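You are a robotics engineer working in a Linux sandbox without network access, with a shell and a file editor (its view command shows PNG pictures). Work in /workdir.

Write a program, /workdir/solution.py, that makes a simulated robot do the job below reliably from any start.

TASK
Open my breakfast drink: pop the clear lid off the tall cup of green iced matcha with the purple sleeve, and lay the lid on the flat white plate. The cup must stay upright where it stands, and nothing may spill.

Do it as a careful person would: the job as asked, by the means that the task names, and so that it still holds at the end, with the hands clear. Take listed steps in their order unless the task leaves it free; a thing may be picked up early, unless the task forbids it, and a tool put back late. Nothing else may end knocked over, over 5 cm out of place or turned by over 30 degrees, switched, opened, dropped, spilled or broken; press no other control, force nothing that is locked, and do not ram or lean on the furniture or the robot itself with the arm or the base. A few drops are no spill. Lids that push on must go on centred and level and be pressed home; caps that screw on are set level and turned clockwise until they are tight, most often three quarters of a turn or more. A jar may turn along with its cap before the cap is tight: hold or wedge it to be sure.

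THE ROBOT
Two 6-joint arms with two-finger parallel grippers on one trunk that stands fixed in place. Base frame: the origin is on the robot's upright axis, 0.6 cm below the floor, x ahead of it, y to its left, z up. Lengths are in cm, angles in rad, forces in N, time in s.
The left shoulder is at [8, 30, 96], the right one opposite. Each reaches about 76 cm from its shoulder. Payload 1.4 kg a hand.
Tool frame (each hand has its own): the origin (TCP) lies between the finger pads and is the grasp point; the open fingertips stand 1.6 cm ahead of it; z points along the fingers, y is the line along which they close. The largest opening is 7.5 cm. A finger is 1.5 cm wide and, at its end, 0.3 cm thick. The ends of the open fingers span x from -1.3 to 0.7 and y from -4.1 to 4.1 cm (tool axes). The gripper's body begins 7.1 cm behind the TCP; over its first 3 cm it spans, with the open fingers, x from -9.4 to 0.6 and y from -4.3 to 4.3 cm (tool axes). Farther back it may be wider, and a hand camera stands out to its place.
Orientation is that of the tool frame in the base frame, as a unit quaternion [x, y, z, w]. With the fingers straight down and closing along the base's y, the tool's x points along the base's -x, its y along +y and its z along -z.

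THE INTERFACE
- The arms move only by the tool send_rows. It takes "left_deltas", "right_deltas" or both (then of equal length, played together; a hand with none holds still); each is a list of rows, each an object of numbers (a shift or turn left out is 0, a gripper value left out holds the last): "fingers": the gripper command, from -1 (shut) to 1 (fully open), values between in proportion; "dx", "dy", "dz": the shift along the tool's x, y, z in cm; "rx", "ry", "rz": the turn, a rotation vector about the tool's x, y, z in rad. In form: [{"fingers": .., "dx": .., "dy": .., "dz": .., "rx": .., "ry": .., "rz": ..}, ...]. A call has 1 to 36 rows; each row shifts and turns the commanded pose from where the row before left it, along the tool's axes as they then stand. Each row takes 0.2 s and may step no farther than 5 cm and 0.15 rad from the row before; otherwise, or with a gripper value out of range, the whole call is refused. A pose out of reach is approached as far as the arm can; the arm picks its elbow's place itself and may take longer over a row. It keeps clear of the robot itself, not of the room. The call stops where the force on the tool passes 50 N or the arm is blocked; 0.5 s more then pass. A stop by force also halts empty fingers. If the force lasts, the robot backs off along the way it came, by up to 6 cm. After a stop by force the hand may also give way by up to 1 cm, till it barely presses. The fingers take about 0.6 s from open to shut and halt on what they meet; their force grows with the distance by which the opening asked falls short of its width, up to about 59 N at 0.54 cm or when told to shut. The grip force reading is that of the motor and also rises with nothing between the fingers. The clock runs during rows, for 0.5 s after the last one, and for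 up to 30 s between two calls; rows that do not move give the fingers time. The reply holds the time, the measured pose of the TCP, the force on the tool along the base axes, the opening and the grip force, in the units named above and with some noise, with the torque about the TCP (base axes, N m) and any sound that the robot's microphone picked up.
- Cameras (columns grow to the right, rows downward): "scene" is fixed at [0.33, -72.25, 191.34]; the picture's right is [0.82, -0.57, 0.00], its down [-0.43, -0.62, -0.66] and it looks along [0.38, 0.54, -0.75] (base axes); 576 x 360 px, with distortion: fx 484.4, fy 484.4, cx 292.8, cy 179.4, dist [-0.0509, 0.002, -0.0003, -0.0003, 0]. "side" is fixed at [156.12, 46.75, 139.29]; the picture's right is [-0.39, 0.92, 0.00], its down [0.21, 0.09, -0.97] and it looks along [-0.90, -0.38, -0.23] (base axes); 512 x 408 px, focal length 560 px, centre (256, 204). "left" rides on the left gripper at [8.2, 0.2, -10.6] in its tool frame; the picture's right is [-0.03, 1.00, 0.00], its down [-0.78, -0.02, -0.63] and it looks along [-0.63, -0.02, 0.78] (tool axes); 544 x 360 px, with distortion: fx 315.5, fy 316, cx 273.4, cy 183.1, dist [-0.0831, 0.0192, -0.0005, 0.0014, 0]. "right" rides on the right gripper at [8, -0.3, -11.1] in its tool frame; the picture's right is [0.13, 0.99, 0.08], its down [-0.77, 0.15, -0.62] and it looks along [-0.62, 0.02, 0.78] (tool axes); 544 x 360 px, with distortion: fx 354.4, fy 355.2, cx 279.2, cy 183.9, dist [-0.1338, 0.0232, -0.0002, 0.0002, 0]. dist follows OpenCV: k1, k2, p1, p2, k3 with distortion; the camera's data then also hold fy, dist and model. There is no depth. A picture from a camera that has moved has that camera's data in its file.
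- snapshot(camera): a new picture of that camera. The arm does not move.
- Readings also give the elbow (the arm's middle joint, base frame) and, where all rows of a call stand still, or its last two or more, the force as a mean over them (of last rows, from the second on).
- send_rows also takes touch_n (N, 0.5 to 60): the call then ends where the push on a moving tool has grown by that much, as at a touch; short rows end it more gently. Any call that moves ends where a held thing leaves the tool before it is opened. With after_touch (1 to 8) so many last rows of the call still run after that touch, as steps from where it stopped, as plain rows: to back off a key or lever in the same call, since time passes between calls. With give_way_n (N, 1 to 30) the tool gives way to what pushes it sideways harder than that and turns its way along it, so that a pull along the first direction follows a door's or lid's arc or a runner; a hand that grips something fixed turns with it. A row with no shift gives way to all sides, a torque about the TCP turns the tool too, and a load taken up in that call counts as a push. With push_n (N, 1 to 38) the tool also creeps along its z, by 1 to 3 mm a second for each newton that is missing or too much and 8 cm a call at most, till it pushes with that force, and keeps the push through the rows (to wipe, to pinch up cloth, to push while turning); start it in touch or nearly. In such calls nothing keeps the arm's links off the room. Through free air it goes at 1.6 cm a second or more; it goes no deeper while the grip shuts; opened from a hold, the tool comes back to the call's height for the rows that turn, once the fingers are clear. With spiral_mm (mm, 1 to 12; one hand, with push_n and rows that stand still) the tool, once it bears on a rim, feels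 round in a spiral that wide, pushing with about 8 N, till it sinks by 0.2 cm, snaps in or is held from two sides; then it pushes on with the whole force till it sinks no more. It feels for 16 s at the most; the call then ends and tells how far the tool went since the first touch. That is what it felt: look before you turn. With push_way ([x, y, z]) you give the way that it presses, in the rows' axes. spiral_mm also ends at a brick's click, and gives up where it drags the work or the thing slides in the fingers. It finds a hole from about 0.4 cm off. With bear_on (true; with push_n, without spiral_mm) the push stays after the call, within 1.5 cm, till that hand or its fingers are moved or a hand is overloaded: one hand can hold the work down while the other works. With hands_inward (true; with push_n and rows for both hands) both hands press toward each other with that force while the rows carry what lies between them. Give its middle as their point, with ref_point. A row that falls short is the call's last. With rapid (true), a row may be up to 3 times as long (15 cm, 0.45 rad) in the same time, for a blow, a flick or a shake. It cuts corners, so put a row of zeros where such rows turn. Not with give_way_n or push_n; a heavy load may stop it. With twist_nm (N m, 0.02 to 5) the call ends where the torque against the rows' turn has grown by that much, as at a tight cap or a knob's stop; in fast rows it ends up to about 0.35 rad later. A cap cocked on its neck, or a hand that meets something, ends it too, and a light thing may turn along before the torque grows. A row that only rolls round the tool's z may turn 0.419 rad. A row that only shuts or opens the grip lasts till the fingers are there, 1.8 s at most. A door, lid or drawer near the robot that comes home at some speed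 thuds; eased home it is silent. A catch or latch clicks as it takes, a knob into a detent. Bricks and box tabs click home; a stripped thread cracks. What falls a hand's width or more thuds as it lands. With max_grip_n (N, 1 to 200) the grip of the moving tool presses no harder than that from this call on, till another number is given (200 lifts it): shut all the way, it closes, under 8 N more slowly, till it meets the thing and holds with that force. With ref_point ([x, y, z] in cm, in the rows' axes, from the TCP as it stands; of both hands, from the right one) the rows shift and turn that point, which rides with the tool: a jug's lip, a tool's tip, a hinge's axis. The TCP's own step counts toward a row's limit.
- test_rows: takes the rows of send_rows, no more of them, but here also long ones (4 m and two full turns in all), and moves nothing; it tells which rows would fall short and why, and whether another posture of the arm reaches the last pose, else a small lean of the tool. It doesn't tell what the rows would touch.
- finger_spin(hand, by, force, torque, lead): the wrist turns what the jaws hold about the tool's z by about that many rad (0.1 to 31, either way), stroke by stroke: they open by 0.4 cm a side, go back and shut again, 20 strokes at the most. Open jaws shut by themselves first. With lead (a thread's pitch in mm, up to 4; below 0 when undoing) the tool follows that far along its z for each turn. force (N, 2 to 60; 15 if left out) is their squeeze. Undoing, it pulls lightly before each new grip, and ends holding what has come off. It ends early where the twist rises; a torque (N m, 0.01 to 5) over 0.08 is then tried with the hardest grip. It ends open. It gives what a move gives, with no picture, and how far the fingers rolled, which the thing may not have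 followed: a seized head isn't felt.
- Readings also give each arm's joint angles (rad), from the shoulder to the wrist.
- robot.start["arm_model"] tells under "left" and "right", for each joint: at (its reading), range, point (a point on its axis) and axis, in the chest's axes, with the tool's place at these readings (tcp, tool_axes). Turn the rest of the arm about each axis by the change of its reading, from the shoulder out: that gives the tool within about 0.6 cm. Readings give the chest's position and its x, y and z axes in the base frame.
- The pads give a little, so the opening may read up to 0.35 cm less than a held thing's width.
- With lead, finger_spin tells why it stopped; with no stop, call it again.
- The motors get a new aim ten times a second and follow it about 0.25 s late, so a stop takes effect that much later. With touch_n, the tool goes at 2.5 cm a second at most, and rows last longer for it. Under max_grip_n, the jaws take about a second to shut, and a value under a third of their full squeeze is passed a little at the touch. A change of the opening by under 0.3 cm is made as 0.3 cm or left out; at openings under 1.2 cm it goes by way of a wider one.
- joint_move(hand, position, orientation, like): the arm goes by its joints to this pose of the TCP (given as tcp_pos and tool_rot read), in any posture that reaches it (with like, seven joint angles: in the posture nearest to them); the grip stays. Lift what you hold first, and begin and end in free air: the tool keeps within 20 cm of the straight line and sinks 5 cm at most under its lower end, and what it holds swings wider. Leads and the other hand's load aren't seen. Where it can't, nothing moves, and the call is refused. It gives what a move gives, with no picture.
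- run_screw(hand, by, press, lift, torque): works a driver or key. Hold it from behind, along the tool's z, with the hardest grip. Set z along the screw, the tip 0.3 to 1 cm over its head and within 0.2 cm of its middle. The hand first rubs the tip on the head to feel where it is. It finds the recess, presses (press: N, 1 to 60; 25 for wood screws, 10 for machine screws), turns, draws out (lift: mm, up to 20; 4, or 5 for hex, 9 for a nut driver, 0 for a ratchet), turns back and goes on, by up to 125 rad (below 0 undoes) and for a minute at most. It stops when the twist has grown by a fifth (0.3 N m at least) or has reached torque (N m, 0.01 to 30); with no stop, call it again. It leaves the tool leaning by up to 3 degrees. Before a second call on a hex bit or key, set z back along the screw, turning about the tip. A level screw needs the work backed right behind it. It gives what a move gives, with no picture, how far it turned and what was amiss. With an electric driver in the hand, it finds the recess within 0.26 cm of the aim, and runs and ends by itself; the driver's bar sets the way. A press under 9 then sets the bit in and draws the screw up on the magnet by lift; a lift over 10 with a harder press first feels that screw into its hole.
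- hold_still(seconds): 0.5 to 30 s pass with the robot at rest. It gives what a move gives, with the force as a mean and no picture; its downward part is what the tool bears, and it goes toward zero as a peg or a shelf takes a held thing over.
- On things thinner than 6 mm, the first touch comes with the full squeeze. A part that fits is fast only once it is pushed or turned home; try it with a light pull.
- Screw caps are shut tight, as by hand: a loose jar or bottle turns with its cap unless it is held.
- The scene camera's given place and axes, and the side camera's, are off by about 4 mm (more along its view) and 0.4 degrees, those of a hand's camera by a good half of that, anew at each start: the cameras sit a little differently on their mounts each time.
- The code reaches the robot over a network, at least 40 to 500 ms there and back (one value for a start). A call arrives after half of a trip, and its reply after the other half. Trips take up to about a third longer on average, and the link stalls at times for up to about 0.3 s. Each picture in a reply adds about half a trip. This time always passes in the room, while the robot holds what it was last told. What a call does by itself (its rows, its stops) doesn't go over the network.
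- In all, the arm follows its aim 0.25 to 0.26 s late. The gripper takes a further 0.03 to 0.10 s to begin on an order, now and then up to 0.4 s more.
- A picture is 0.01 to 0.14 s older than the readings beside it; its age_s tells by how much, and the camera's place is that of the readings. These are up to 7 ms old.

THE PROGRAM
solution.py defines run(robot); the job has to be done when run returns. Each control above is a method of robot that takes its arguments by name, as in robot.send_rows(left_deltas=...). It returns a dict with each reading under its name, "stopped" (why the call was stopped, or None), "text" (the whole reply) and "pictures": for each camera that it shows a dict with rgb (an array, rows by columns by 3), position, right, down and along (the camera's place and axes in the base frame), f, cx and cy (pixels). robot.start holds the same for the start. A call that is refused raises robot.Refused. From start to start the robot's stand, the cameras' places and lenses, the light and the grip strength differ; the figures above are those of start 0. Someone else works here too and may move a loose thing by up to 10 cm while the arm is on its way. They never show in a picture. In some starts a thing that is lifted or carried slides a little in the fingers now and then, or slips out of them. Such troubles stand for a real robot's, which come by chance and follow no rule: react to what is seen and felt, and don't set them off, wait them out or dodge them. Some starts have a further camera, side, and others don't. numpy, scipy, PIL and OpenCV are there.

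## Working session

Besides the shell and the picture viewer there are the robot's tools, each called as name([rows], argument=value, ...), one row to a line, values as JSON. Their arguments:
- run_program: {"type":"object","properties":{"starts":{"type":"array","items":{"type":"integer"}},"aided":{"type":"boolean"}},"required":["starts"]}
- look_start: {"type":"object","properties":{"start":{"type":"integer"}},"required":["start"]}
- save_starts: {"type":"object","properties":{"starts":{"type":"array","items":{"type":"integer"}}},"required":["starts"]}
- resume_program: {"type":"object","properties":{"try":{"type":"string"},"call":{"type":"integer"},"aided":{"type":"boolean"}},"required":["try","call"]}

Start 0 reads:
time: 0.0
left_tcp_pos: [30.62, 30.2, 88.47]
left_tool_rot: [0.002, 1.0, 0.003, 0.002]
left_ft_force: [-1.1, 0.3, 0.6]
left_torque: [-0.01, -0.01, 0.0]
left_gripper_width: 7.5
left_grip_force: 0.1
left_joint angles: [-0.003, 0.138, 0.0, 2.065, 0.935, 1.576, -0.005]
left_elbow: [11.6, 30.0, 122.18]
right_tcp_pos: [29.87, -24.58, 88.43]
right_tool_rot: [-0.003, 1.0, -0.004, -0.004]
right_ft_force: [0.6, -0.5, 0.7]
right_torque: [-0.01, -0.01, -0.01]
right_gripper_width: 7.5
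right_grip_force: 0.0
right_joint angles: [0.192, 0.143, 0.0, 2.065, 0.944, 1.576, 0.188]
right_elbow: [11.61, -28.88, 122.11]
chest position: [-0.01, 0.01, 95.99]
chest axes: [[1.0, 0.0, 0.0], [0.0, 1.0, 0.0], [0.0, 0.0, 1.0]]
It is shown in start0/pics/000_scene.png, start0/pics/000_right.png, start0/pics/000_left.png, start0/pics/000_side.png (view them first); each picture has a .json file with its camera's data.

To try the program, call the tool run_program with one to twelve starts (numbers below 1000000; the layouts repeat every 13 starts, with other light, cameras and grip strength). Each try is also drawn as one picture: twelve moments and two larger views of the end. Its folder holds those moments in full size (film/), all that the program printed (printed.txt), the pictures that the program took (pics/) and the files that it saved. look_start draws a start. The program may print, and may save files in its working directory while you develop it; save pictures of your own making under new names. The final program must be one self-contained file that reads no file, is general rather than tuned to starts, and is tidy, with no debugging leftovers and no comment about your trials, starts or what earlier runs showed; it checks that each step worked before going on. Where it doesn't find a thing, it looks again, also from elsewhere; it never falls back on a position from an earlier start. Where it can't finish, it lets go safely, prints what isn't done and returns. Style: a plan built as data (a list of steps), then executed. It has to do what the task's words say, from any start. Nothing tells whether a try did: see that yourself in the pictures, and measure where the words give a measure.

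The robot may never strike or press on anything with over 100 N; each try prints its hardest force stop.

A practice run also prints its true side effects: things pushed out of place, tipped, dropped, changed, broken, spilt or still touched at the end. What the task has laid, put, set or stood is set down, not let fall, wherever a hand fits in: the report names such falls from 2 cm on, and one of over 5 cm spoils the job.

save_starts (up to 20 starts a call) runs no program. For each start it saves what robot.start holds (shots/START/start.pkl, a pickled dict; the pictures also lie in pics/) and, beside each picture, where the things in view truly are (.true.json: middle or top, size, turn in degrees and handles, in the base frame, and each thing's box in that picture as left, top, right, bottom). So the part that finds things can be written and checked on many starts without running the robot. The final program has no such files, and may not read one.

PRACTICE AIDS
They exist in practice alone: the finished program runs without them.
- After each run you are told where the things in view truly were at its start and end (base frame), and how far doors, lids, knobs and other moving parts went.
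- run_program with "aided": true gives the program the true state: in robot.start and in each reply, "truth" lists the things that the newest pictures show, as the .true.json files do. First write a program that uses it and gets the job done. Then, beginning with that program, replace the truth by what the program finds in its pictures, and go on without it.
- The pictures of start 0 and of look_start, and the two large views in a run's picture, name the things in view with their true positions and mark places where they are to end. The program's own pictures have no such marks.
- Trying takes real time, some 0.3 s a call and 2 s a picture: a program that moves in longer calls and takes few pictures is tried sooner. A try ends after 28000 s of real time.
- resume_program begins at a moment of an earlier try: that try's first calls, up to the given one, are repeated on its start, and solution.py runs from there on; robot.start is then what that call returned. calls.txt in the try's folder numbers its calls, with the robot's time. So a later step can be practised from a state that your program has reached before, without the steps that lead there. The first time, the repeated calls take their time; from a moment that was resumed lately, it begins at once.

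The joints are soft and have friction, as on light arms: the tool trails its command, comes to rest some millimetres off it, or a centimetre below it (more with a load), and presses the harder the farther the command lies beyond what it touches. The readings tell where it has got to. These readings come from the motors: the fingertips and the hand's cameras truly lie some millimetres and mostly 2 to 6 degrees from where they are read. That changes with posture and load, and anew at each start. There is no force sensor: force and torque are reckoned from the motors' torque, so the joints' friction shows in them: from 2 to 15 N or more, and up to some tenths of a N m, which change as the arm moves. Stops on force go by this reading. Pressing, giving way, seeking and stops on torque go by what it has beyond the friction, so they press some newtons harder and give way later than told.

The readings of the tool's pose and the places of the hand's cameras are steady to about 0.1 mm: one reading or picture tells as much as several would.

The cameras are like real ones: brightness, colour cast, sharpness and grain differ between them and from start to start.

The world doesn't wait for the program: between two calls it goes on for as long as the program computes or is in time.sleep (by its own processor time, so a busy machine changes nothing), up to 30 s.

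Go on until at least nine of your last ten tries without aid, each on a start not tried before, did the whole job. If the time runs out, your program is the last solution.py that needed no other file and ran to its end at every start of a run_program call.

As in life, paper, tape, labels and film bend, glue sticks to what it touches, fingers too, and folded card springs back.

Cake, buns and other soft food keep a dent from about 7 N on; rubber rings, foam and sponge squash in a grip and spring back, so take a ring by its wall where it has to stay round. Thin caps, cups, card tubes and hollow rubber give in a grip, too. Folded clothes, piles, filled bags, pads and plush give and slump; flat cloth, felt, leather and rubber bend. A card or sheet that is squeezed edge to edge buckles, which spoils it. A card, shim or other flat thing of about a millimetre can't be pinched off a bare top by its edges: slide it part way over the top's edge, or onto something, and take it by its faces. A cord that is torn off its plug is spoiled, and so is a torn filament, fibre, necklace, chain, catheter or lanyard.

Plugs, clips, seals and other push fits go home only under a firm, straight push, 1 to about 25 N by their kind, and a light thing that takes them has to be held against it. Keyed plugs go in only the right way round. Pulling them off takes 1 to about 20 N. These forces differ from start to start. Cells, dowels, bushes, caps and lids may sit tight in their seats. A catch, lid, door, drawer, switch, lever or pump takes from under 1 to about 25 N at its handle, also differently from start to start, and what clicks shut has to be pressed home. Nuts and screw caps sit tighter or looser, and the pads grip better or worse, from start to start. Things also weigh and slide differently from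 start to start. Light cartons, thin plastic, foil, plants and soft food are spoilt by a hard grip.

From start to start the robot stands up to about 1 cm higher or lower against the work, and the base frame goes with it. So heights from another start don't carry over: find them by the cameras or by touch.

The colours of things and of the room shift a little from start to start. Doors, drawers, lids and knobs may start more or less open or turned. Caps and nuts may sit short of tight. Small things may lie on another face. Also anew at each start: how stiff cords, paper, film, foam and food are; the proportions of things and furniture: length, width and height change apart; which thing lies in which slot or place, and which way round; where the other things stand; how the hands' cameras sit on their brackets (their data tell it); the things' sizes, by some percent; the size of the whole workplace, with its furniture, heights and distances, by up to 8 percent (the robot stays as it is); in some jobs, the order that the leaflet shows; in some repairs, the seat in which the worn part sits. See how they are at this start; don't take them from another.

```bash
cd /workdir; ls -laR . | head -50; cat start0/pics/*.json
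```

```text
.:
total 16
drwxr-xr-x  4 agent agent 4096 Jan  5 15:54 .
drwxr-xr-x 22 root  root  4096 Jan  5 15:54 ..
drwxr-xr-x  2 agent agent 4096 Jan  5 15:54 pics
drwxr-xr-x  3 agent agent 4096 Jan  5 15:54 start0

./pics:
total 8
drwxr-xr-x 2 agent agent 4096 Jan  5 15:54 .
drwxr-xr-x 4 agent agent 4096 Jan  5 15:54 ..

./start0:
total 12
drwxr-xr-x 3 agent agent 4096 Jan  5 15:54 .
drwxr-xr-x 4 agent agent 4096 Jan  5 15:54 ..
drwxr-xr-x 2 agent agent 4096 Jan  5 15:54 pics

./start0/pics:
total 1152
drwxr-xr-x 2 agent agent   4096 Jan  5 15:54 .
drwxr-xr-x 3 agent agent   4096 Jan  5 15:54 ..
-rw-r--r-- 1 agent agent    272 Jan  1  1970 000_left.json
-rw-r--r-- 1 agent agent 205940 Jan  1  1970 000_left.png
-rw-r--r-- 1 agent agent    276 Jan  1  1970 000_right.json
-rw-r--r-- 1 agent agent 202547 Jan  1  1970 000_right.png
-rw-r--r-- 1 agent agent    275 Jan  1  1970 000_scene.json
-rw-r--r-- 1 agent agent 367046 Jan  1  1970 000_scene.png
-rw-r--r-- 1 agent agent    196 Jan  1  1970 000_side.json
-rw-r--r-- 1 agent agent 371551 Jan  1  1970 000_side.png
{"position": [22.46, 30.4, 99.17], "right": [0.03, 0.9996, 0.0015], "down": [0.7748, -0.0241, 0.6319], "along": [0.6316, -0.0178, -0.7751], "f": 315.5, "cx": 273.4, "cy": 183.1, "fy": 316.0, "dist": [-0.0831, 0.0192, -0.0005, 0.0014, 0], "model": "radial", "age_s": 0.032}{"position": [21.89, -25.03, 99.67], "right": [-0.1303, 0.9881, -0.0824], "down": [0.7756, 0.1533, 0.6123], "along": [0.6176, 0.0158, -0.7863], "f": 354.4, "cx": 279.2, "cy": 183.9, "fy": 355.2, "dist": [-0.1338, 0.0232, -0.0002, 0.0002, 0], "model": "radial", "age_s": 0.051}{"position": [0.33, -72.25, 191.34], "right": [0.8208, -0.5712, 0.0], "down": [-0.4306, -0.6187, -0.6571], "along": [0.3753, 0.5393, -0.7538], "f": 484.4, "cx": 292.8, "cy":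 179.4, "fy": 484.4, "dist": [-0.0509, 0.002, -0.0003, -0.0003, 0], "model": "radial", "age_s": 0.104}{"position": [156.12, 46.75, 139.29], "right": [-0.3915, 0.9202, 0.0], "down": [0.2095, 0.0891, -0.9737], "along": [-0.896, -0.3812, -0.2276], "f": 560.5, "cx": 256.0, "cy": 204.0, "age_s": 0.099}
```

View /workdir/start0/pics/000_scene.png

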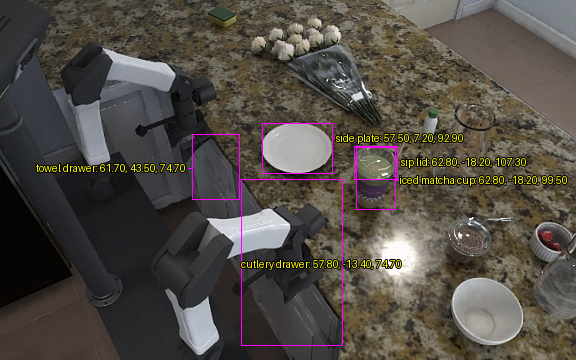

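View /workdir/start0/pics/000_right.png

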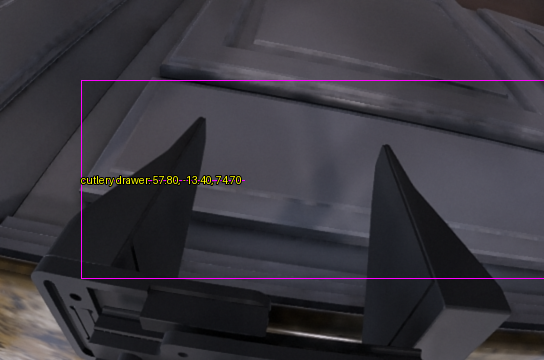

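View /workdir/start0/pics/000_left.png

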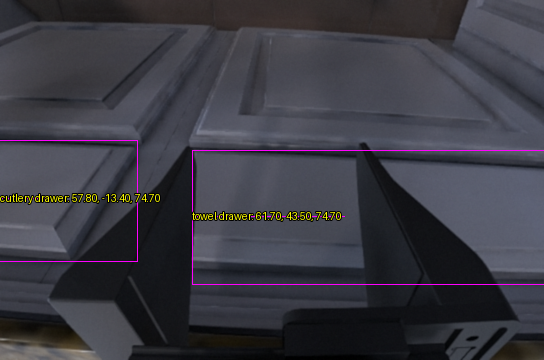

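View /workdir/start0/pics/000_side.png

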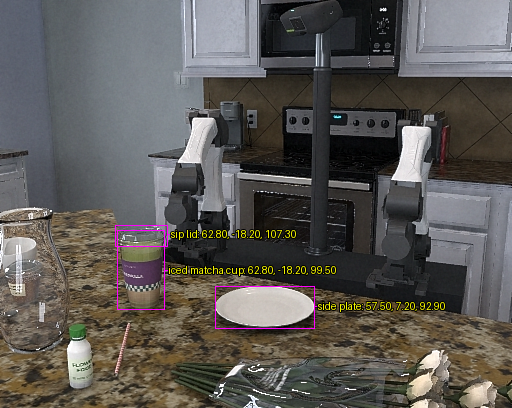

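save_starts(starts=[0,1,2,3,4,5,6,7,8,9,10,11,12,13,14,15,16,17,18,19])

```text
shots/0: start.pkl, pics/000_scene.true.json, pics/000_right.true.json, pics/000_left.true.json, pics/000_side.true.json
shots/1: start.pkl, pics/000_scene.true.json, pics/000_right.true.json, pics/000_left.true.json, pics/000_side.true.json
shots/2: start.pkl, pics/000_scene.true.json, pics/000_right.true.json, pics/000_left.true.json, pics/000_side.true.json
shots/3: start.pkl, pics/000_scene.true.json, pics/000_right.true.json, pics/000_left.true.json, pics/000_side.true.json
shots/4: start.pkl, pics/000_scene.true.json, pics/000_right.true.json, pics/000_left.true.json, pics/000_side.true.json
shots/5: start.pkl, pics/000_scene.true.json, pics/000_right.true.json, pics/000_left.true.json, pics/000_side.true.json
shots/6: start.pkl, pics/000_scene.true.json, pics/000_right.true.json, pics/000_left.true.json, pics/000_side.true.json
shots/7: start.pkl, pics/000_scene.true.json, pics/000_right.true.json, pics/000_left.true.json, pics/000_side.true.json
shots/8: start.pkl, pics/000_scene.true.json, pics/000_right.true.json, pics/000_left.true.json, pics/000_side.true.json
shots/9: start.pkl, pics/000_scene.true.json, pics/000_right.true.json, pics/000_left.true.json, pics/000_side.true.json
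shots/10: start.pkl, pics/000_scene.true.json, pics/000_right.true.json, pics/000_left.true.json, pics/000_side.true.json
shots/11: start.pkl, pics/000_scene.true.json, pics/000_right.true.json, pics/000_left.true.json, pics/000_side.true.json
shots/12: start.pkl, pics/000_scene.true.json, pics/000_right.true.json, pics/000_left.true.json, pics/000_side.true.json
shots/13: start.pkl, pics/000_scene.true.json, pics/000_right.true.json, pics/000_left.true.json, pics/000_side.true.json
shots/14: start.pkl, pics/000_scene.true.json, pics/000_right.true.json, pics/000_left.true.json, pics/000_side.true.json
shots/15: start.pkl, pics/000_scene.true.json, pics/000_right.true.json, pics/000_left.true.json, pics/000_side.true.json
shots/16: start.pkl, pics/000_scene.true.json, pics/000_right.true.json, pics/000_left.true.json, pics/000_side.true.json
shots/17: start.pkl, pics/000_scene.true.json, pics/000_right.true.json, pics/000_left.true.json, pics/000_side.true.json
shots/18: start.pkl, pics/000_scene.true.json, pics/000_right.true.json, pics/000_left.true.json, pics/000_side.true.json
shots/19: start.pkl, pics/000_scene.true.json, pics/000_right.true.json, pics/000_left.true.json, pics/000_side.true.json
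```

```bash
cd /workdir; ls -R shots | head -40; cat shots/0/pics/*scene*.true.json; nproc; python3 -c "import cv2,scipy,numpy;print(cv2.__version__,scipy.__version__,numpy.__version__)"; pip list 2>/dev/null
```

```text
shots:
0
1
10
11
12
13
14
15
16
17
18
19
2
3
4
5
6
7
8
9

shots/0:
pics
start.pkl

shots/0/pics:
000_left.json
000_left.png
000_left.true.json
000_right.json
000_right.png
000_right.true.json
000_scene.json
000_scene.png
000_scene.true.json
000_side.json
000_side.png
000_side.true.json

{"time_s": 0.0, "things": [{"name": "iced matcha cup", "centre": [62.8, -18.2, 99.5], "size": [9.5, 9.3, 15.0], "yaw": 86.0, "tilt": 0, "foot_top_z": [92.0, 107.0], "box": [356, 147, 395, 209]}, {"name": "cutlery drawer", "centre": [57.8, -13.4, 74.7], "handles": [[39.7, -12.1, 69.2]], "moves": "slides", "axis": [-1.0, 0.07, 0.0], "now": 0.0, "shut_open": [0.0, 38.0], "box": [241, 179, 342, 345]}, {"name": "side plate", "centre": [57.5, 7.2, 92.9], "size": [20.2, 19.8, 1.9], "yaw": 86.0, "tilt": 0, "foot_top_z": [92.0, 93.9], "box": [262, 123, 332, 173]}, {"name": "towel drawer", "centre": [61.7, 43.5, 74.7], "handles": [[43.6, 44.7, 69.2]], "moves": "slides", "axis": [-1.0, 0.07, 0.0], "now": 0.0, "shut_open": [0.0, 38.0], "box": [192, 134, 239, 199]}, {"name": "sip lid", "centre": [62.8, -18.2, 107.3], "size": [10.5, 10.5, 1.8], "yaw": 86.0, "tilt": 0, "foot_top_z": [106.4, 108.2], "box": [354, 146, 397, 179]}]}2
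4.12.0 1.16.1 2.3.5
```

```bash
cd /workdir; cat > tool_tab.py <<'E'
import json,pickle,glob,sys
for s in range(20):
    th={}
    for f in glob.glob(f'shots/{s}/pics/*.true.json'):
        for t in json.load(open(f))['things']: th[t['name']]=t
    st=pickle.load(open(f'shots/{s}/start.pkl','rb'))
    print(s,list(st['pictures']), st['pictures']['scene']['position'], st['pictures'].get('side',{}).get('position'),st['left_tcp_pos'],st['right_tcp_pos'])
    for n,t in th.items():
        print('   ',n,t['centre'],t.get('size'),t.get('yaw'),t.get('foot_top_z'),t.get('handles',''))
E
python3 tool_tab.py; python3 -c "
import pickle
st=pickle.load(open('shots/0/start.pkl','rb'))
for k,v in st.items():
    if k!='pictures': print(k,v)
for k,v in st['pictures'].items(): print(k,{a:b for a,b in v.items() if a!='rgb'})
"
```

```text
0 ['scene', 'right', 'left', 'side'] [  0.33 -72.25 191.34] [156.12  46.75 139.29] [30.62, 30.2, 88.47] [29.87, -24.58, 88.43]
    iced matcha cup [62.8, -18.2, 99.5] [9.5, 9.3, 15.0] 86.0 [92.0, 107.0] 
    cutlery drawer [57.8, -13.4, 74.7] None None None [[39.7, -12.1, 69.2]]
    side plate [57.5, 7.2, 92.9] [20.2, 19.8, 1.9] 86.0 [92.0, 93.9] 
    towel drawer [61.7, 43.5, 74.7] None None None [[43.6, 44.7, 69.2]]
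    sip lid [62.8, -18.2, 107.3] [10.5, 10.5, 1.8] 86.0 [106.4, 108.2] 
1 ['scene', 'right', 'left', 'side'] [ 10.54 -58.27 183.03] [124.8   23.76 140.37] [30.62, 30.2, 103.34] [23.65, -46.29, 103.41]
    iced matcha cup [59.2, -17.2, 99.9] [9.5, 9.3, 15.0] 87.0 [92.4, 107.4] 
    side plate [53.5, 8.1, 93.3] [19.6, 19.3, 1.9] 87.0 [92.4, 94.2] 
    cereal bowl [53.4, -66.5, 95.9] [15.0, 14.7, 7.2] 63.0 [92.4, 99.5] 
    towel drawer [57.0, 44.5, 75.0] None None None [[38.9, 45.4, 69.6]]
    pudding lid [67.5, -42.6, 99.7] [10.1, 10.1, 1.2] 102.0 [99.1, 100.3] 
    chia pudding cup [67.5, -42.6, 96.0] [9.1, 8.9, 7.4] 102.0 [92.4, 99.7] 
    white rose [75.2, 24.6, 95.3] [6.1, 6.1, 42.3] 93.0 [89.6, 101.1] 
2 ['scene', 'right', 'left', 'side'] [-20.05 -70.3  178.89] [124.07  32.34 143.02] [39.93, 30.07, 88.55] [30.25, -30.2, 88.44]
    iced matcha cup [64.5, -21.2, 97.9] [9.3, 9.1, 14.8] 84.0 [90.5, 105.3] 
    fork [52.8, -24.8, 72.1] [17.8, 2.3, 2.1] 174.0 [71.1, 73.2] [[55.3, -25.1, 71.8]]
    cutlery tray [53.4, -18.9, 72.4] [34.4, 23.6, 3.4] 84.0 [70.7, 74.1] 
    towel drawer [66.0, 39.4, 73.5] None None None [[48.3, 41.4, 68.1]]
    spoon [54.8, -6.3, 71.9] [17.5, 3.7, 1.7] 174.0 [71.1, 72.8] [[57.3, -6.5, 71.9]]
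    side plate [60.4, 4.0, 91.4] [18.7, 18.4, 1.9] 84.0 [90.5, 92.4] 
    cutlery drawer [56.4, -15.8, 73.5] None None None [[38.7, -13.8, 68.1]]
    sip lid [64.5, -21.2, 105.5] [10.3, 10.3, 1.8] 84.0 [104.6, 106.4] 
    white rose [82.2, 25.9, 92.1] [5.7, 5.7, 49.1] 96.0 [87.9, 96.2] 
    chia pudding cup [71.0, -46.6, 94.1] [8.9, 8.7, 7.2] 99.0 [90.5, 97.7] 
    pudding lid [71.0, -46.6, 97.7] [9.9, 9.9, 1.2] 99.0 [97.1, 98.3] 
3 ['scene', 'right', 'left', 'side'] [ -5.6  -46.66 181.74] [107.34  53.08 130.79] [30.54, 30.01, 103.34] [23.64, -46.28, 103.42]
    iced matcha cup [58.0, -12.1, 100.7] [9.7, 9.4, 15.3] 90.0 [93.0, 108.4] 
    side plate [50.9, 13.4, 94.0] [20.2, 19.9, 1.9] 90.0 [93.0, 95.0] 
    cereal bowl [56.0, -55.8, 96.5] [16.4, 16.1, 6.9] 86.0 [93.0, 100.0] 
    towel drawer [52.8, 50.6, 75.4] None None None [[34.3, 50.7, 69.8]]
    white rose [72.8, 31.3, 95.8] [5.7, 5.7, 39.5] 61.0 [90.2, 101.5] 
    pudding lid [67.6, -37.7, 100.5] [10.3, 10.3, 1.2] 105.0 [99.9, 101.1] 
4 ['scene', 'right', 'left', 'side'] [ -6.13 -55.07 201.02] [  8.13 -66.12 140.05] [30.61, 30.21, 88.57] [30.12, -24.37, 88.48]
    iced matcha cup [67.1, -5.5, 101.1] [9.7, 9.5, 15.4] 90.0 [93.4, 108.8] 
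    fork [55.4, -10.4, 74.3] [20.7, 2.7, 2.4] -180.0 [73.2, 75.5] [[58.3, -10.4, 73.9]]
    side plate [59.8, 20.0, 94.5] [21.9, 21.6, 2.1] 90.0 [93.4, 95.6] 
    spoon [55.3, 2.7, 74.1] [19.2, 4.0, 1.9] -180.0 [73.2, 75.0] [[58.0, 2.8, 74.1]]
    cutlery tray [55.4, -4.6, 74.4] [34.0, 23.5, 3.3] 90.0 [72.8, 76.1] 
    cutlery drawer [58.1, -1.0, 75.7] None None None [[39.5, -1.1, 70.1]]
    towel drawer [61.3, 57.4, 75.7] None None None [[42.8, 57.3, 70.1]]
    cereal bowl [66.1, -49.1, 96.8] [16.3, 16.0, 6.8] 54.0 [93.4, 100.2] 
5 ['scene', 'right', 'left', 'side'] [-13.16 -62.3  190.51] [ 17.78 -71.44 138.56] [30.57, 29.96, 88.42] [30.17, -24.56, 88.45]
    iced matcha cup [67.2, -3.3, 100.5] [9.7, 9.4, 15.3] 93.0 [92.8, 108.1] 
    side plate [58.7, 21.7, 93.9] [21.1, 20.8, 2.2] 93.0 [92.8, 95.0] 
    towel drawer [58.4, 58.8, 75.3] None None None [[40.0, 57.8, 69.7]]
    cutlery drawer [61.5, 1.0, 75.3] None None None [[43.1, 0.0, 69.7]]
6 ['scene', 'right', 'left', 'side'] [  2.98 -55.59 159.35] [120.77  53.01 139.15] [23.72, 46.3, 103.45] [30.28, -29.79, 88.42]
    iced matcha cup [60.0, -8.0, 98.8] [9.5, 9.3, 15.0] 95.0 [91.3, 106.4] 
    fork [46.1, -14.1, 72.7] [20.3, 2.6, 2.3] -175.0 [71.5, 73.8] [[49.0, -13.9, 72.3]]
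    spoon [44.6, 4.6, 72.4] [19.6, 4.1, 1.8] -175.0 [71.5, 73.3] [[47.3, 4.8, 72.4]]
    cutlery tray [45.6, -8.2, 72.8] [34.6, 23.4, 3.4] 95.0 [71.1, 74.6] 
    cutlery drawer [48.0, -4.5, 74.0] None None None [[30.0, -6.0, 68.5]]
    cereal bowl [56.6, -51.8, 94.9] [14.4, 14.2, 7.1] 113.0 [91.3, 98.4] 
    towel drawer [49.6, 52.8, 74.0] None None None [[31.5, 51.3, 68.5]]
    sip lid [60.0, -8.0, 106.6] [10.5, 10.5, 1.8] 95.0 [105.7, 107.5] 
    side plate [50.9, 16.3, 92.3] [19.1, 18.8, 1.9] 95.0 [91.3, 93.2] 
    chia pudding cup [71.6, -32.1, 95.0] [9.1, 8.9, 7.4] 110.0 [91.3, 98.7] 
    white rose [68.1, 42.5, 93.0] [6.0, 6.0, 52.2] 107.0 [88.6, 97.4] 
    pudding lid [71.6, -32.1, 98.6] [10.1, 10.1, 1.2] 110.0 [98.0, 99.2] 
7 ['scene', 'right', 'left', 'side'] [ -3.01 -55.84 170.26] [115.53  30.19 144.43] [30.55, 30.03, 103.28] [23.66, -46.32, 103.44]
    iced matcha cup [55.8, -17.3, 96.7] [9.3, 9.0, 14.7] 85.0 [89.4, 104.1] 
    side plate [50.9, 7.5, 90.4] [19.2, 18.9, 2.0] 85.0 [89.4, 91.4] 
    cereal bowl [54.1, -59.3, 92.5] [15.2, 15.0, 6.2] 118.0 [89.4, 95.6] 
    pudding lid [63.0, -42.4, 96.5] [9.8, 9.8, 1.2] 100.0 [95.9, 97.1] 
    chia pudding cup [63.0, -42.4, 93.0] [8.9, 8.6, 7.2] 100.0 [89.4, 96.6] 
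    towel drawer [55.4, 42.8, 72.5] None None None [[37.8, 44.3, 67.2]]
    sip lid [55.8, -17.3, 104.3] [10.2, 10.2, 1.8] 85.0 [103.4, 105.2] 
    white rose [71.8, 30.0, 91.0] [5.9, 5.9, 50.8] 98.0 [86.7, 95.3] 
8 ['scene', 'right', 'left', 'side'] [  2.62  58.98 164.13] [ 83.28  72.77 130.97] [30.31, 30.08, 103.22] [23.64, -46.29, 103.46]
    iced matcha cup [59.9, -9.9, 100.5] [9.7, 9.5, 15.3] 94.0 [92.8, 108.1] 
    side plate [51.0, 15.0, 93.9] [21.0, 20.7, 2.2] 94.0 [92.8, 95.0] 
    towel drawer [50.2, 52.3, 75.1] None None None [[31.8, 51.0, 69.5]]
    cereal bowl [63.8, -58.0, 96.1] [15.3, 15.0, 6.6] 138.0 [92.8, 99.4] 
    white rose [71.6, 34.5, 95.6] [5.7, 5.7, 39.3] 65.0 [89.9, 101.2] 
9 ['scene', 'right', 'left', 'side'] [  7.55 -73.18 218.68] [156.57  42.91 145.38] [30.6, 29.98, 103.29] [23.65, -46.28, 103.45]
    iced matcha cup [62.1, -0.2, 101.1] [9.8, 9.5, 15.4] 96.0 [93.3, 108.8] 
    side plate [52.1, 24.5, 94.4] [20.3, 20.0, 2.1] 96.0 [93.3, 95.5] 
    spoon [47.0, 1.1, 73.9] [18.6, 3.9, 1.9] -174.0 [73.0, 74.9] [[49.5, 1.4, 73.9]]
    cereal bowl [64.2, -48.1, 96.6] [16.3, 16.0, 6.6] 74.0 [93.3, 100.0] 
    cutlery drawer [49.5, 3.0, 75.5] None None None [[31.0, 0.9, 69.9]]
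    sip lid [62.2, -0.2, 109.1] [10.8, 10.8, 1.8] 96.0 [108.1, 110.0] 
10 ['scene', 'right', 'left', 'side'] [ -6.53 -38.71 185.53] [113.82  42.53 137.48] [30.28, 30.03, 103.32] [23.69, -46.31, 103.47]
    iced matcha cup [56.6, -17.7, 101.1] [9.7, 9.5, 15.4] 83.0 [93.4, 108.8] 
    cereal bowl [47.9, -65.5, 96.8] [15.1, 14.9, 6.6] 115.0 [93.4, 100.1] 
    side plate [52.5, 8.6, 94.4] [19.9, 19.6, 1.9] 83.0 [93.4, 95.4] 
    pudding lid [63.3, -44.3, 100.9] [10.3, 10.3, 1.2] 98.0 [100.3, 101.5] 
    chia pudding cup [63.3, -44.3, 97.2] [9.3, 9.1, 7.6] 98.0 [93.4, 101.0] 
    towel drawer [58.6, 45.5, 75.7] None None None [[40.1, 47.7, 70.1]]
    sip lid [56.6, -17.7, 109.1] [10.8, 10.8, 1.8] 83.0 [108.2, 110.0] 
11 ['scene', 'right', 'left', 'side'] [  3.57 -62.73 174.44] [146.15  56.49 141.86] [30.57, 29.79, 103.33] [23.6, -46.34, 103.48]
    iced matcha cup [57.5, -15.6, 99.7] [9.5, 9.3, 15.0] 86.0 [92.2, 107.2] 
    side plate [52.2, 9.8, 93.3] [19.2, 18.9, 2.1] 86.0 [92.2, 94.3] 
    cereal bowl [51.3, -61.5, 95.7] [15.3, 15.0, 7.0] 104.0 [92.2, 99.2] 
    fork [43.8, -19.2, 73.5] [18.7, 2.4, 2.3] 176.0 [72.4, 74.7] [[46.4, -19.4, 73.1]]
    towel drawer [56.2, 46.1, 74.9] None None None [[38.1, 47.3, 69.4]]
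    pudding lid [65.4, -41.1, 99.5] [10.1, 10.1, 1.2] 101.0 [98.9, 100.1] 
    chia pudding cup [65.4, -41.1, 95.9] [9.1, 8.9, 7.4] 101.0 [92.2, 99.6] 
    white rose [74.1, 26.0, 95.2] [6.2, 6.2, 43.0] 66.0 [89.2, 101.2] 
    spoon [44.9, -1.7, 73.3] [19.0, 4.0, 1.8] 176.0 [72.4, 74.2] [[47.6, -1.9, 73.3]]
12 ['scene', 'right', 'left', 'side'] [-18.78 -43.56 170.96] [150.36  50.47 144.72] [30.59, 29.96, 103.32] [23.65, -46.31, 103.43]
    iced matcha cup [58.0, -15.4, 101.1] [9.7, 9.5, 15.3] 87.0 [93.4, 108.8] 
    side plate [52.1, 10.5, 94.5] [20.2, 19.9, 2.1] 87.0 [93.4, 95.6] 
    cereal bowl [50.8, -61.9, 97.0] [16.5, 16.2, 7.2] 131.0 [93.4, 100.6] 
    fork [44.4, -19.6, 74.3] [19.7, 2.5, 2.1] 177.0 [73.2, 75.3] [[47.2, -19.8, 73.9]]
    towel drawer [55.7, 47.6, 75.8] None None None [[37.2, 48.5, 70.2]]
    pudding lid [66.4, -41.3, 100.9] [10.3, 10.3, 1.2] 102.0 [100.3, 101.5] 
    chia pudding cup [66.4, -41.3, 97.2] [9.3, 9.1, 7.5] 102.0 [93.4, 101.0] 
    spoon [45.4, -0.8, 74.1] [20.7, 4.3, 1.8] 177.0 [73.2, 75.0] [[48.3, -0.9, 74.1]]
    white rose [74.8, 27.3, 96.3] [5.9, 5.9, 40.9] 54.0 [90.4, 102.3] 
13 ['scene', 'right', 'left', 'side'] [-14.51 -73.1  179.44] [116.68  47.73 131.74] [30.6, 29.98, 88.57] [29.81, -24.52, 88.52]
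    iced matcha cup [62.8, -18.2, 99.5] [9.5, 9.3, 15.0] 86.0 [92.0, 107.0] 
    cutlery drawer [57.8, -13.4, 74.7] None None None [[39.7, -12.1, 69.2]]
    side plate [57.5, 7.2, 92.9] [20.2, 19.8, 1.9] 86.0 [92.0, 93.9] 
    towel drawer [61.7, 43.5, 74.7] None None None [[43.6, 44.7, 69.2]]
    sip lid [62.8, -18.2, 107.3] [10.5, 10.5, 1.8] 86.0 [106.4, 108.2] 
14 ['scene', 'right', 'left', 'side'] [   9.54 -101.92  191.71] [117.99  36.74 140.07] [30.61, 29.98, 103.34] [23.68, -46.28, 103.44]
    iced matcha cup [59.2, -17.2, 99.9] [9.5, 9.3, 15.0] 87.0 [92.4, 107.4] 
    side plate [53.5, 8.1, 93.3] [19.6, 19.3, 1.9] 87.0 [92.4, 94.2] 
    cereal bowl [53.4, -66.5, 95.9] [15.0, 14.7, 7.2] 63.0 [92.4, 99.5] 
    towel drawer [57.0, 44.5, 75.0] None None None [[38.9, 45.4, 69.6]]
    pudding lid [67.5, -42.6, 99.7] [10.1, 10.1, 1.2] 102.0 [99.1, 100.3] 
    chia pudding cup [67.5, -42.6, 96.0] [9.1, 8.9, 7.4] 102.0 [92.4, 99.7] 
    white rose [75.2, 24.6, 95.3] [6.1, 6.1, 42.3] 93.0 [89.6, 101.1] 
15 ['scene', 'right', 'left', 'side'] [ 35.08  49.43 176.67] [130.03  31.96 126.16] [39.93, 30.17, 88.59] [30.27, -30.19, 88.45]
    iced matcha cup [64.5, -21.2, 97.9] [9.3, 9.1, 14.8] 84.0 [90.5, 105.3] 
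    fork [52.8, -24.8, 72.1] [17.8, 2.3, 2.1] 174.0 [71.1, 73.2] [[55.3, -25.1, 71.8]]
    cutlery tray [53.4, -18.9, 72.4] [34.4, 23.6, 3.4] 84.0 [70.7, 74.1] 
    towel drawer [66.0, 39.4, 73.5] None None None [[48.3, 41.4, 68.1]]
    cutlery drawer [56.4, -15.8, 73.5] None None None [[38.7, -13.8, 68.1]]
    side plate [60.4, 4.0, 91.4] [18.7, 18.4, 1.9] 84.0 [90.5, 92.4] 
    spoon [54.8, -6.3, 71.9] [17.5, 3.7, 1.7] 174.0 [71.1, 72.8] [[57.3, -6.5, 71.9]]
    sip lid [64.5, -21.2, 105.5] [10.3, 10.3, 1.8] 84.0 [104.6, 106.4] 
    white rose [82.2, 25.9, 92.1] [5.7, 5.7, 49.1] 96.0 [87.9, 96.2] 
    chia pudding cup [71.0, -46.6, 94.1] [8.9, 8.7, 7.2] 99.0 [90.5, 97.7] 
    pudding lid [71.0, -46.6, 97.7] [9.9, 9.9, 1.2] 99.0 [97.1, 98.3] 
16 ['scene', 'right', 'left', 'side'] [-29.96 -73.78 193.47] [118.64  37.57 132.35] [30.56, 29.77, 103.3] [23.79, -46.14, 103.41]
    iced matcha cup [58.0, -12.1, 100.7] [9.7, 9.4, 15.3] 90.0 [93.0, 108.4] 
    side plate [50.9, 13.4, 94.0] [20.2, 19.9, 1.9] 90.0 [93.0, 95.0] 
    cereal bowl [56.0, -55.8, 96.5] [16.4, 16.1, 6.9] 86.0 [93.0, 100.0] 
    towel drawer [52.8, 50.6, 75.4] None None None [[34.3, 50.7, 69.8]]
    white rose [72.8, 31.3, 95.8] [5.7, 5.7, 39.5] 61.0 [90.2, 101.5] 
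    pudding lid [67.6, -37.7, 100.5] [10.3, 10.3, 1.2] 105.0 [99.9, 101.1] 
17 ['scene', 'right', 'left', 'side'] [ 84.95 -65.   152.01] [  2.17 -66.47 127.37] [30.61, 29.82, 88.46] [30.03, -24.42, 88.43]
    iced matcha cup [67.1, -5.5, 101.1] [9.7, 9.5, 15.4] 90.0 [93.4, 108.8] 
    fork [55.4, -10.4, 74.3] [20.7, 2.7, 2.4] -180.0 [73.2, 75.5] [[58.3, -10.4, 73.9]]
    side plate [59.8, 20.0, 94.5] [21.9, 21.6, 2.1] 90.0 [93.4, 95.6] 
    spoon [55.4, -2.6, 74.1] [19.2, 4.0, 1.9] -180.0 [73.2, 75.0] [[58.0, -2.6, 74.1]]
    cutlery tray [55.4, -4.6, 74.4] [34.0, 23.5, 3.3] 90.0 [72.8, 76.1] 
    cutlery drawer [58.1, -1.0, 75.7] None None None [[39.5, -1.1, 70.1]]
    towel drawer [61.3, 57.4, 75.7] None None None [[42.8, 57.3, 70.1]]
    cereal bowl [66.1, -49.1, 96.8] [16.3, 16.0, 6.8] 54.0 [93.4, 100.2] 
18 ['scene', 'right', 'left', 'side'] [ -7.08 -45.39 153.17] [123.28  34.84 144.04] [30.59, 30.01, 88.44] [29.95, -24.58, 88.34]
    iced matcha cup [67.2, -3.3, 100.5] [9.7, 9.4, 15.3] 93.0 [92.8, 108.1] 
    side plate [58.7, 21.7, 93.9] [21.1, 20.8, 2.2] 93.0 [92.8, 95.0] 
    towel drawer [58.4, 58.8, 75.3] None None None [[40.0, 57.8, 69.7]]
    cutlery drawer [61.5, 1.0, 75.3] None None None [[43.1, 0.0, 69.7]]
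19 ['scene', 'right', 'left', 'side'] [ 15.56  77.09 165.  ] [121.46  50.92 140.39] [23.84, 46.15, 103.42] [30.25, -30.04, 88.38]
    iced matcha cup [60.0, -8.0, 98.8] [9.5, 9.3, 15.0] 95.0 [91.3, 106.4] 
    fork [46.1, -14.1, 72.7] [20.3, 2.6, 2.3] -175.0 [71.5, 73.8] [[49.0, -13.9, 72.3]]
    spoon [44.6, 4.6, 72.4] [19.6, 4.1, 1.8] -175.0 [71.5, 73.3] [[47.3, 4.8, 72.4]]
    cutlery tray [45.6, -8.2, 72.8] [34.6, 23.4, 3.4] 95.0 [71.1, 74.6] 
    cutlery drawer [48.0, -4.5, 74.0] None None None [[30.0, -6.0, 68.5]]
    cereal bowl [56.6, -51.8, 94.9] [14.4, 14.2, 7.1] 113.0 [91.3, 98.4] 
    towel drawer [49.6, 52.8, 74.0] None None None [[31.5, 51.3, 68.5]]
    sip lid [60.0, -8.0, 106.6] [10.5, 10.5, 1.8] 95.0 [105.7, 107.5] 
    side plate [50.9, 16.3, 92.3] [19.1, 18.8, 1.9] 95.0 [91.3, 93.2] 
    chia pudding cup [71.6, -32.1, 95.0] [9.1, 8.9, 7.4] 110.0 [91.3, 98.7] 
    white rose [68.1, 42.5, 93.0] [6.0, 6.0, 52.2] 107.0 [88.6, 97.4] 
    pudding lid [71.6, -32.1, 98.6] [10.1, 10.1, 1.2] 110.0 [98.0, 99.2] 
stopped None
text time: 0.0
left_tcp_pos: [30.62, 30.2, 88.47]
left_tool_rot: [0.002, 1.0, 0.003, 0.002]
left_ft_force: [-1.1, 0.3, 0.6]
left_torque: [-0.01, -0.01, 0.0]
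left_gripper_width: 7.5
left_grip_force: 0.1
left_joint angles: [-0.003, 0.138, 0.0, 2.065, 0.935, 1.576, -0.005]
left_elbow: [11.6, 30.0, 122.18]
right_tcp_pos: [29.87, -24.58, 88.43]
right_tool_rot: [-0.003, 1.0, -0.004, -0.004]
right_ft_force: [0.6, -0.5, 0.7]
right_torque: [-0.01, -0.01, -0.01]
right_gripper_width: 7.5
right_grip_force: 0.0
right_joint angles: [0.192, 0.143, 0.0, 2.065, 0.944, 1.576, 0.188]
right_elbow: [11.61, -28.88, 122.11]
chest position: [-0.01, 0.01, 95.99]
chest axes: [[1.0, 0.0, 0.0], [0.0, 1.0, 0.0], [0.0, 0.0, 1.0]]
time 0.0
left_tcp_pos [30.62, 30.2, 88.47]
left_tool_rot [0.002, 1.0, 0.003, 0.002]
left_ft_force [-1.1, 0.3, 0.6]
left_torque [-0.01, -0.01, 0.0]
left_gripper_width 7.5
left_grip_force 0.1
left_joint angles [-0.003, 0.138, 0.0, 2.065, 0.935, 1.576, -0.005]
left_elbow [11.6, 30.0, 122.18]
right_tcp_pos [29.87, -24.58, 88.43]
right_tool_rot [-0.003, 1.0, -0.004, -0.004]
right_ft_force [0.6, -0.5, 0.7]
right_torque [-0.01, -0.01, -0.01]
right_gripper_width 7.5
right_grip_force 0.0
right_joint angles [0.192, 0.143, 0.0, 2.065, 0.944, 1.576, 0.188]
right_elbow [11.61, -28.88, 122.11]
chest position [-0.01, 0.01, 95.99]
chest axes [[1.0, 0.0, 0.0], [0.0, 1.0, 0.0], [0.0, 0.0, 1.0]]
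arm_model {'left': {'at': [-0.00314, 0.13701, 0.0, 2.06525, 0.93497, 1.57673, -0.00593], 'range': [[-2.58309, 3.01942], [-1.53589, 2.05949], [0.0, 0.0], [0.03491, 3.05433], [-1.53589, 1.53589], [0.03491, 3.10669], [-2.05949, 2.05949]], 'point': [[6.0, 30.0, -4.09], [8.0, 30.0, 0.0], [8.0, 30.0, 0.0], [11.61, 30.01, 26.15], [34.92, 30.09, 16.53], [38.91, 30.1, 9.15], [34.97, 30.11, 5.6]], 'axis': [[0.0, 0.0, -1.0], [-0.0031, 1.0, 0.0], [0.0, 0.0, 0.0], [-0.0031, 1.0, 0.0], [-0.0031, 1.0, 0.0], [1.0, 0.0031, 0.0043], [-0.0043, -0.0059, 1.0]], 'slides': [False, False, False, False, False, False, False], 'tcp': [30.63, 30.2, -7.52], 'tool_axes': [[-1.0, 0.0028, -0.0043], [0.0028, 1.0, 0.0059], [0.0043, 0.0059, -1.0]]}, 'right': {'at': [0.19268, 0.14242, 0.0, 2.06385, 0.94492, 1.57603, 0.18797], 'range': [[-2.58309, 3.01942], [-1.53589, 2.05949], [0.0, 0.0], [0.03491, 3.05433], [-1.53589, 1.53589], [0.03491, 3.10669], [-2.05949, 2.05949]], 'point': [[6.0, -30.0, -4.09], [7.96, -29.61, 0.0], [7.96, -29.61, 0.0], [11.64, -28.9, 26.13], [34.49, -24.44, 16.42], [38.3, -23.7, 8.98], [34.39, -24.48, 5.49]], 'axis': [[0.0, 0.0, 1.0], [-0.1915, 0.9815, 0.0], [0.0, 0.0, 0.0], [-0.1915, 0.9815, 0.0], [-0.1915, 0.9815, 0.0], [-0.9815, -0.1915, 0.0096], [-0.0084, -0.0069, -0.9999]], 'slides': [False, False, False, False, False, False, False], 'tcp': [29.88, -24.59, -7.57], 'tool_axes': [[-1.0, -0.0047, 0.0084], [-0.0048, 1.0, -0.0069], [-0.0084, -0.0069, -0.9999]]}}
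scene {'position': array([  0.33, -72.25, 191.34]), 'right': array([ 0.8208, -0.5712,  0.    ]), 'down': array([-0.4306, -0.6187, -0.6571]), 'along': array([ 0.3753,  0.5393, -0.7538]), 'f': 484.4, 'cx': 292.8, 'cy': 179.4, 'fy': 484.4, 'dist': array([-0.0509,  0.002 , -0.0003, -0.0003,  0.    ]), 'model': 'radial', 'age_s': 0.104}
right {'position': array([ 21.89, -25.03,  99.67]), 'right': array([-0.1303,  0.9881, -0.0824]), 'down': array([0.7756, 0.1533, 0.6123]), 'along': array([ 0.6176,  0.0158, -0.7863]), 'f': 354.4, 'cx': 279.2, 'cy': 183.9, 'fy': 355.2, 'dist': array([-0.1338,  0.0232, -0.0002,  0.0002,  0.    ]), 'model': 'radial', 'age_s': 0.051}
left {'position': array([22.46, 30.4 , 99.17]), 'right': array([0.03  , 0.9996, 0.0015]), 'down': array([ 0.7748, -0.0241,  0.6319]), 'along': array([ 0.6316, -0.0178, -0.7751]), 'f': 315.5, 'cx': 273.4, 'cy': 183.1, 'fy': 316.0, 'dist': array([-0.0831,  0.0192, -0.0005,  0.0014,  0.    ]), 'model': 'radial', 'age_s': 0.032}
side {'position': array([156.12,  46.75, 139.29]), 'right': array([-0.3915,  0.9202,  0.    ]), 'down': array([ 0.2095,  0.0891, -0.9737]), 'along': array([-0.896 , -0.3812, -0.2276]), 'f': 560.5, 'cx': 256.0, 'cy': 204.0, 'age_s': 0.099}
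```

```bash
cd /workdir; mkdir -p v; python3 -c "
import cv2,numpy as np
for cam in ['scene','side']:
  for k,rng in enumerate([range(0,6),range(6,12),range(12,18)]):
    ims=[cv2.imread(f'shots/{s}/pics/000_{cam}.png') for s in rng]
    print([i.shape for i in ims])
    cv2.imwrite(f'v/{cam}{k}.png',np.vstack([np.hstack(ims[:3]),np.hstack(ims[3:])]))
"
```

```text
[(360, 576, 3), (360, 576, 3), (360, 576, 3), (360, 576, 3), (360, 576, 3), (360, 576, 3)]
[(360, 576, 3), (360, 576, 3), (360, 576, 3), (360, 576, 3), (360, 576, 3), (360, 576, 3)]
[(360, 576, 3), (360, 576, 3), (360, 576, 3), (360, 576, 3), (360, 576, 3), (360, 576, 3)]
[(408, 512, 3), (408, 512, 3), (408, 512, 3), (408, 512, 3), (408, 512, 3), (408, 512, 3)]
[(408, 512, 3), (408, 512, 3), (408, 512, 3), (408, 512, 3), (408, 512, 3), (408, 512, 3)]
[(408, 512, 3), (408, 512, 3), (408, 512, 3), (408, 512, 3), (408, 512, 3), (408, 512, 3)]
```

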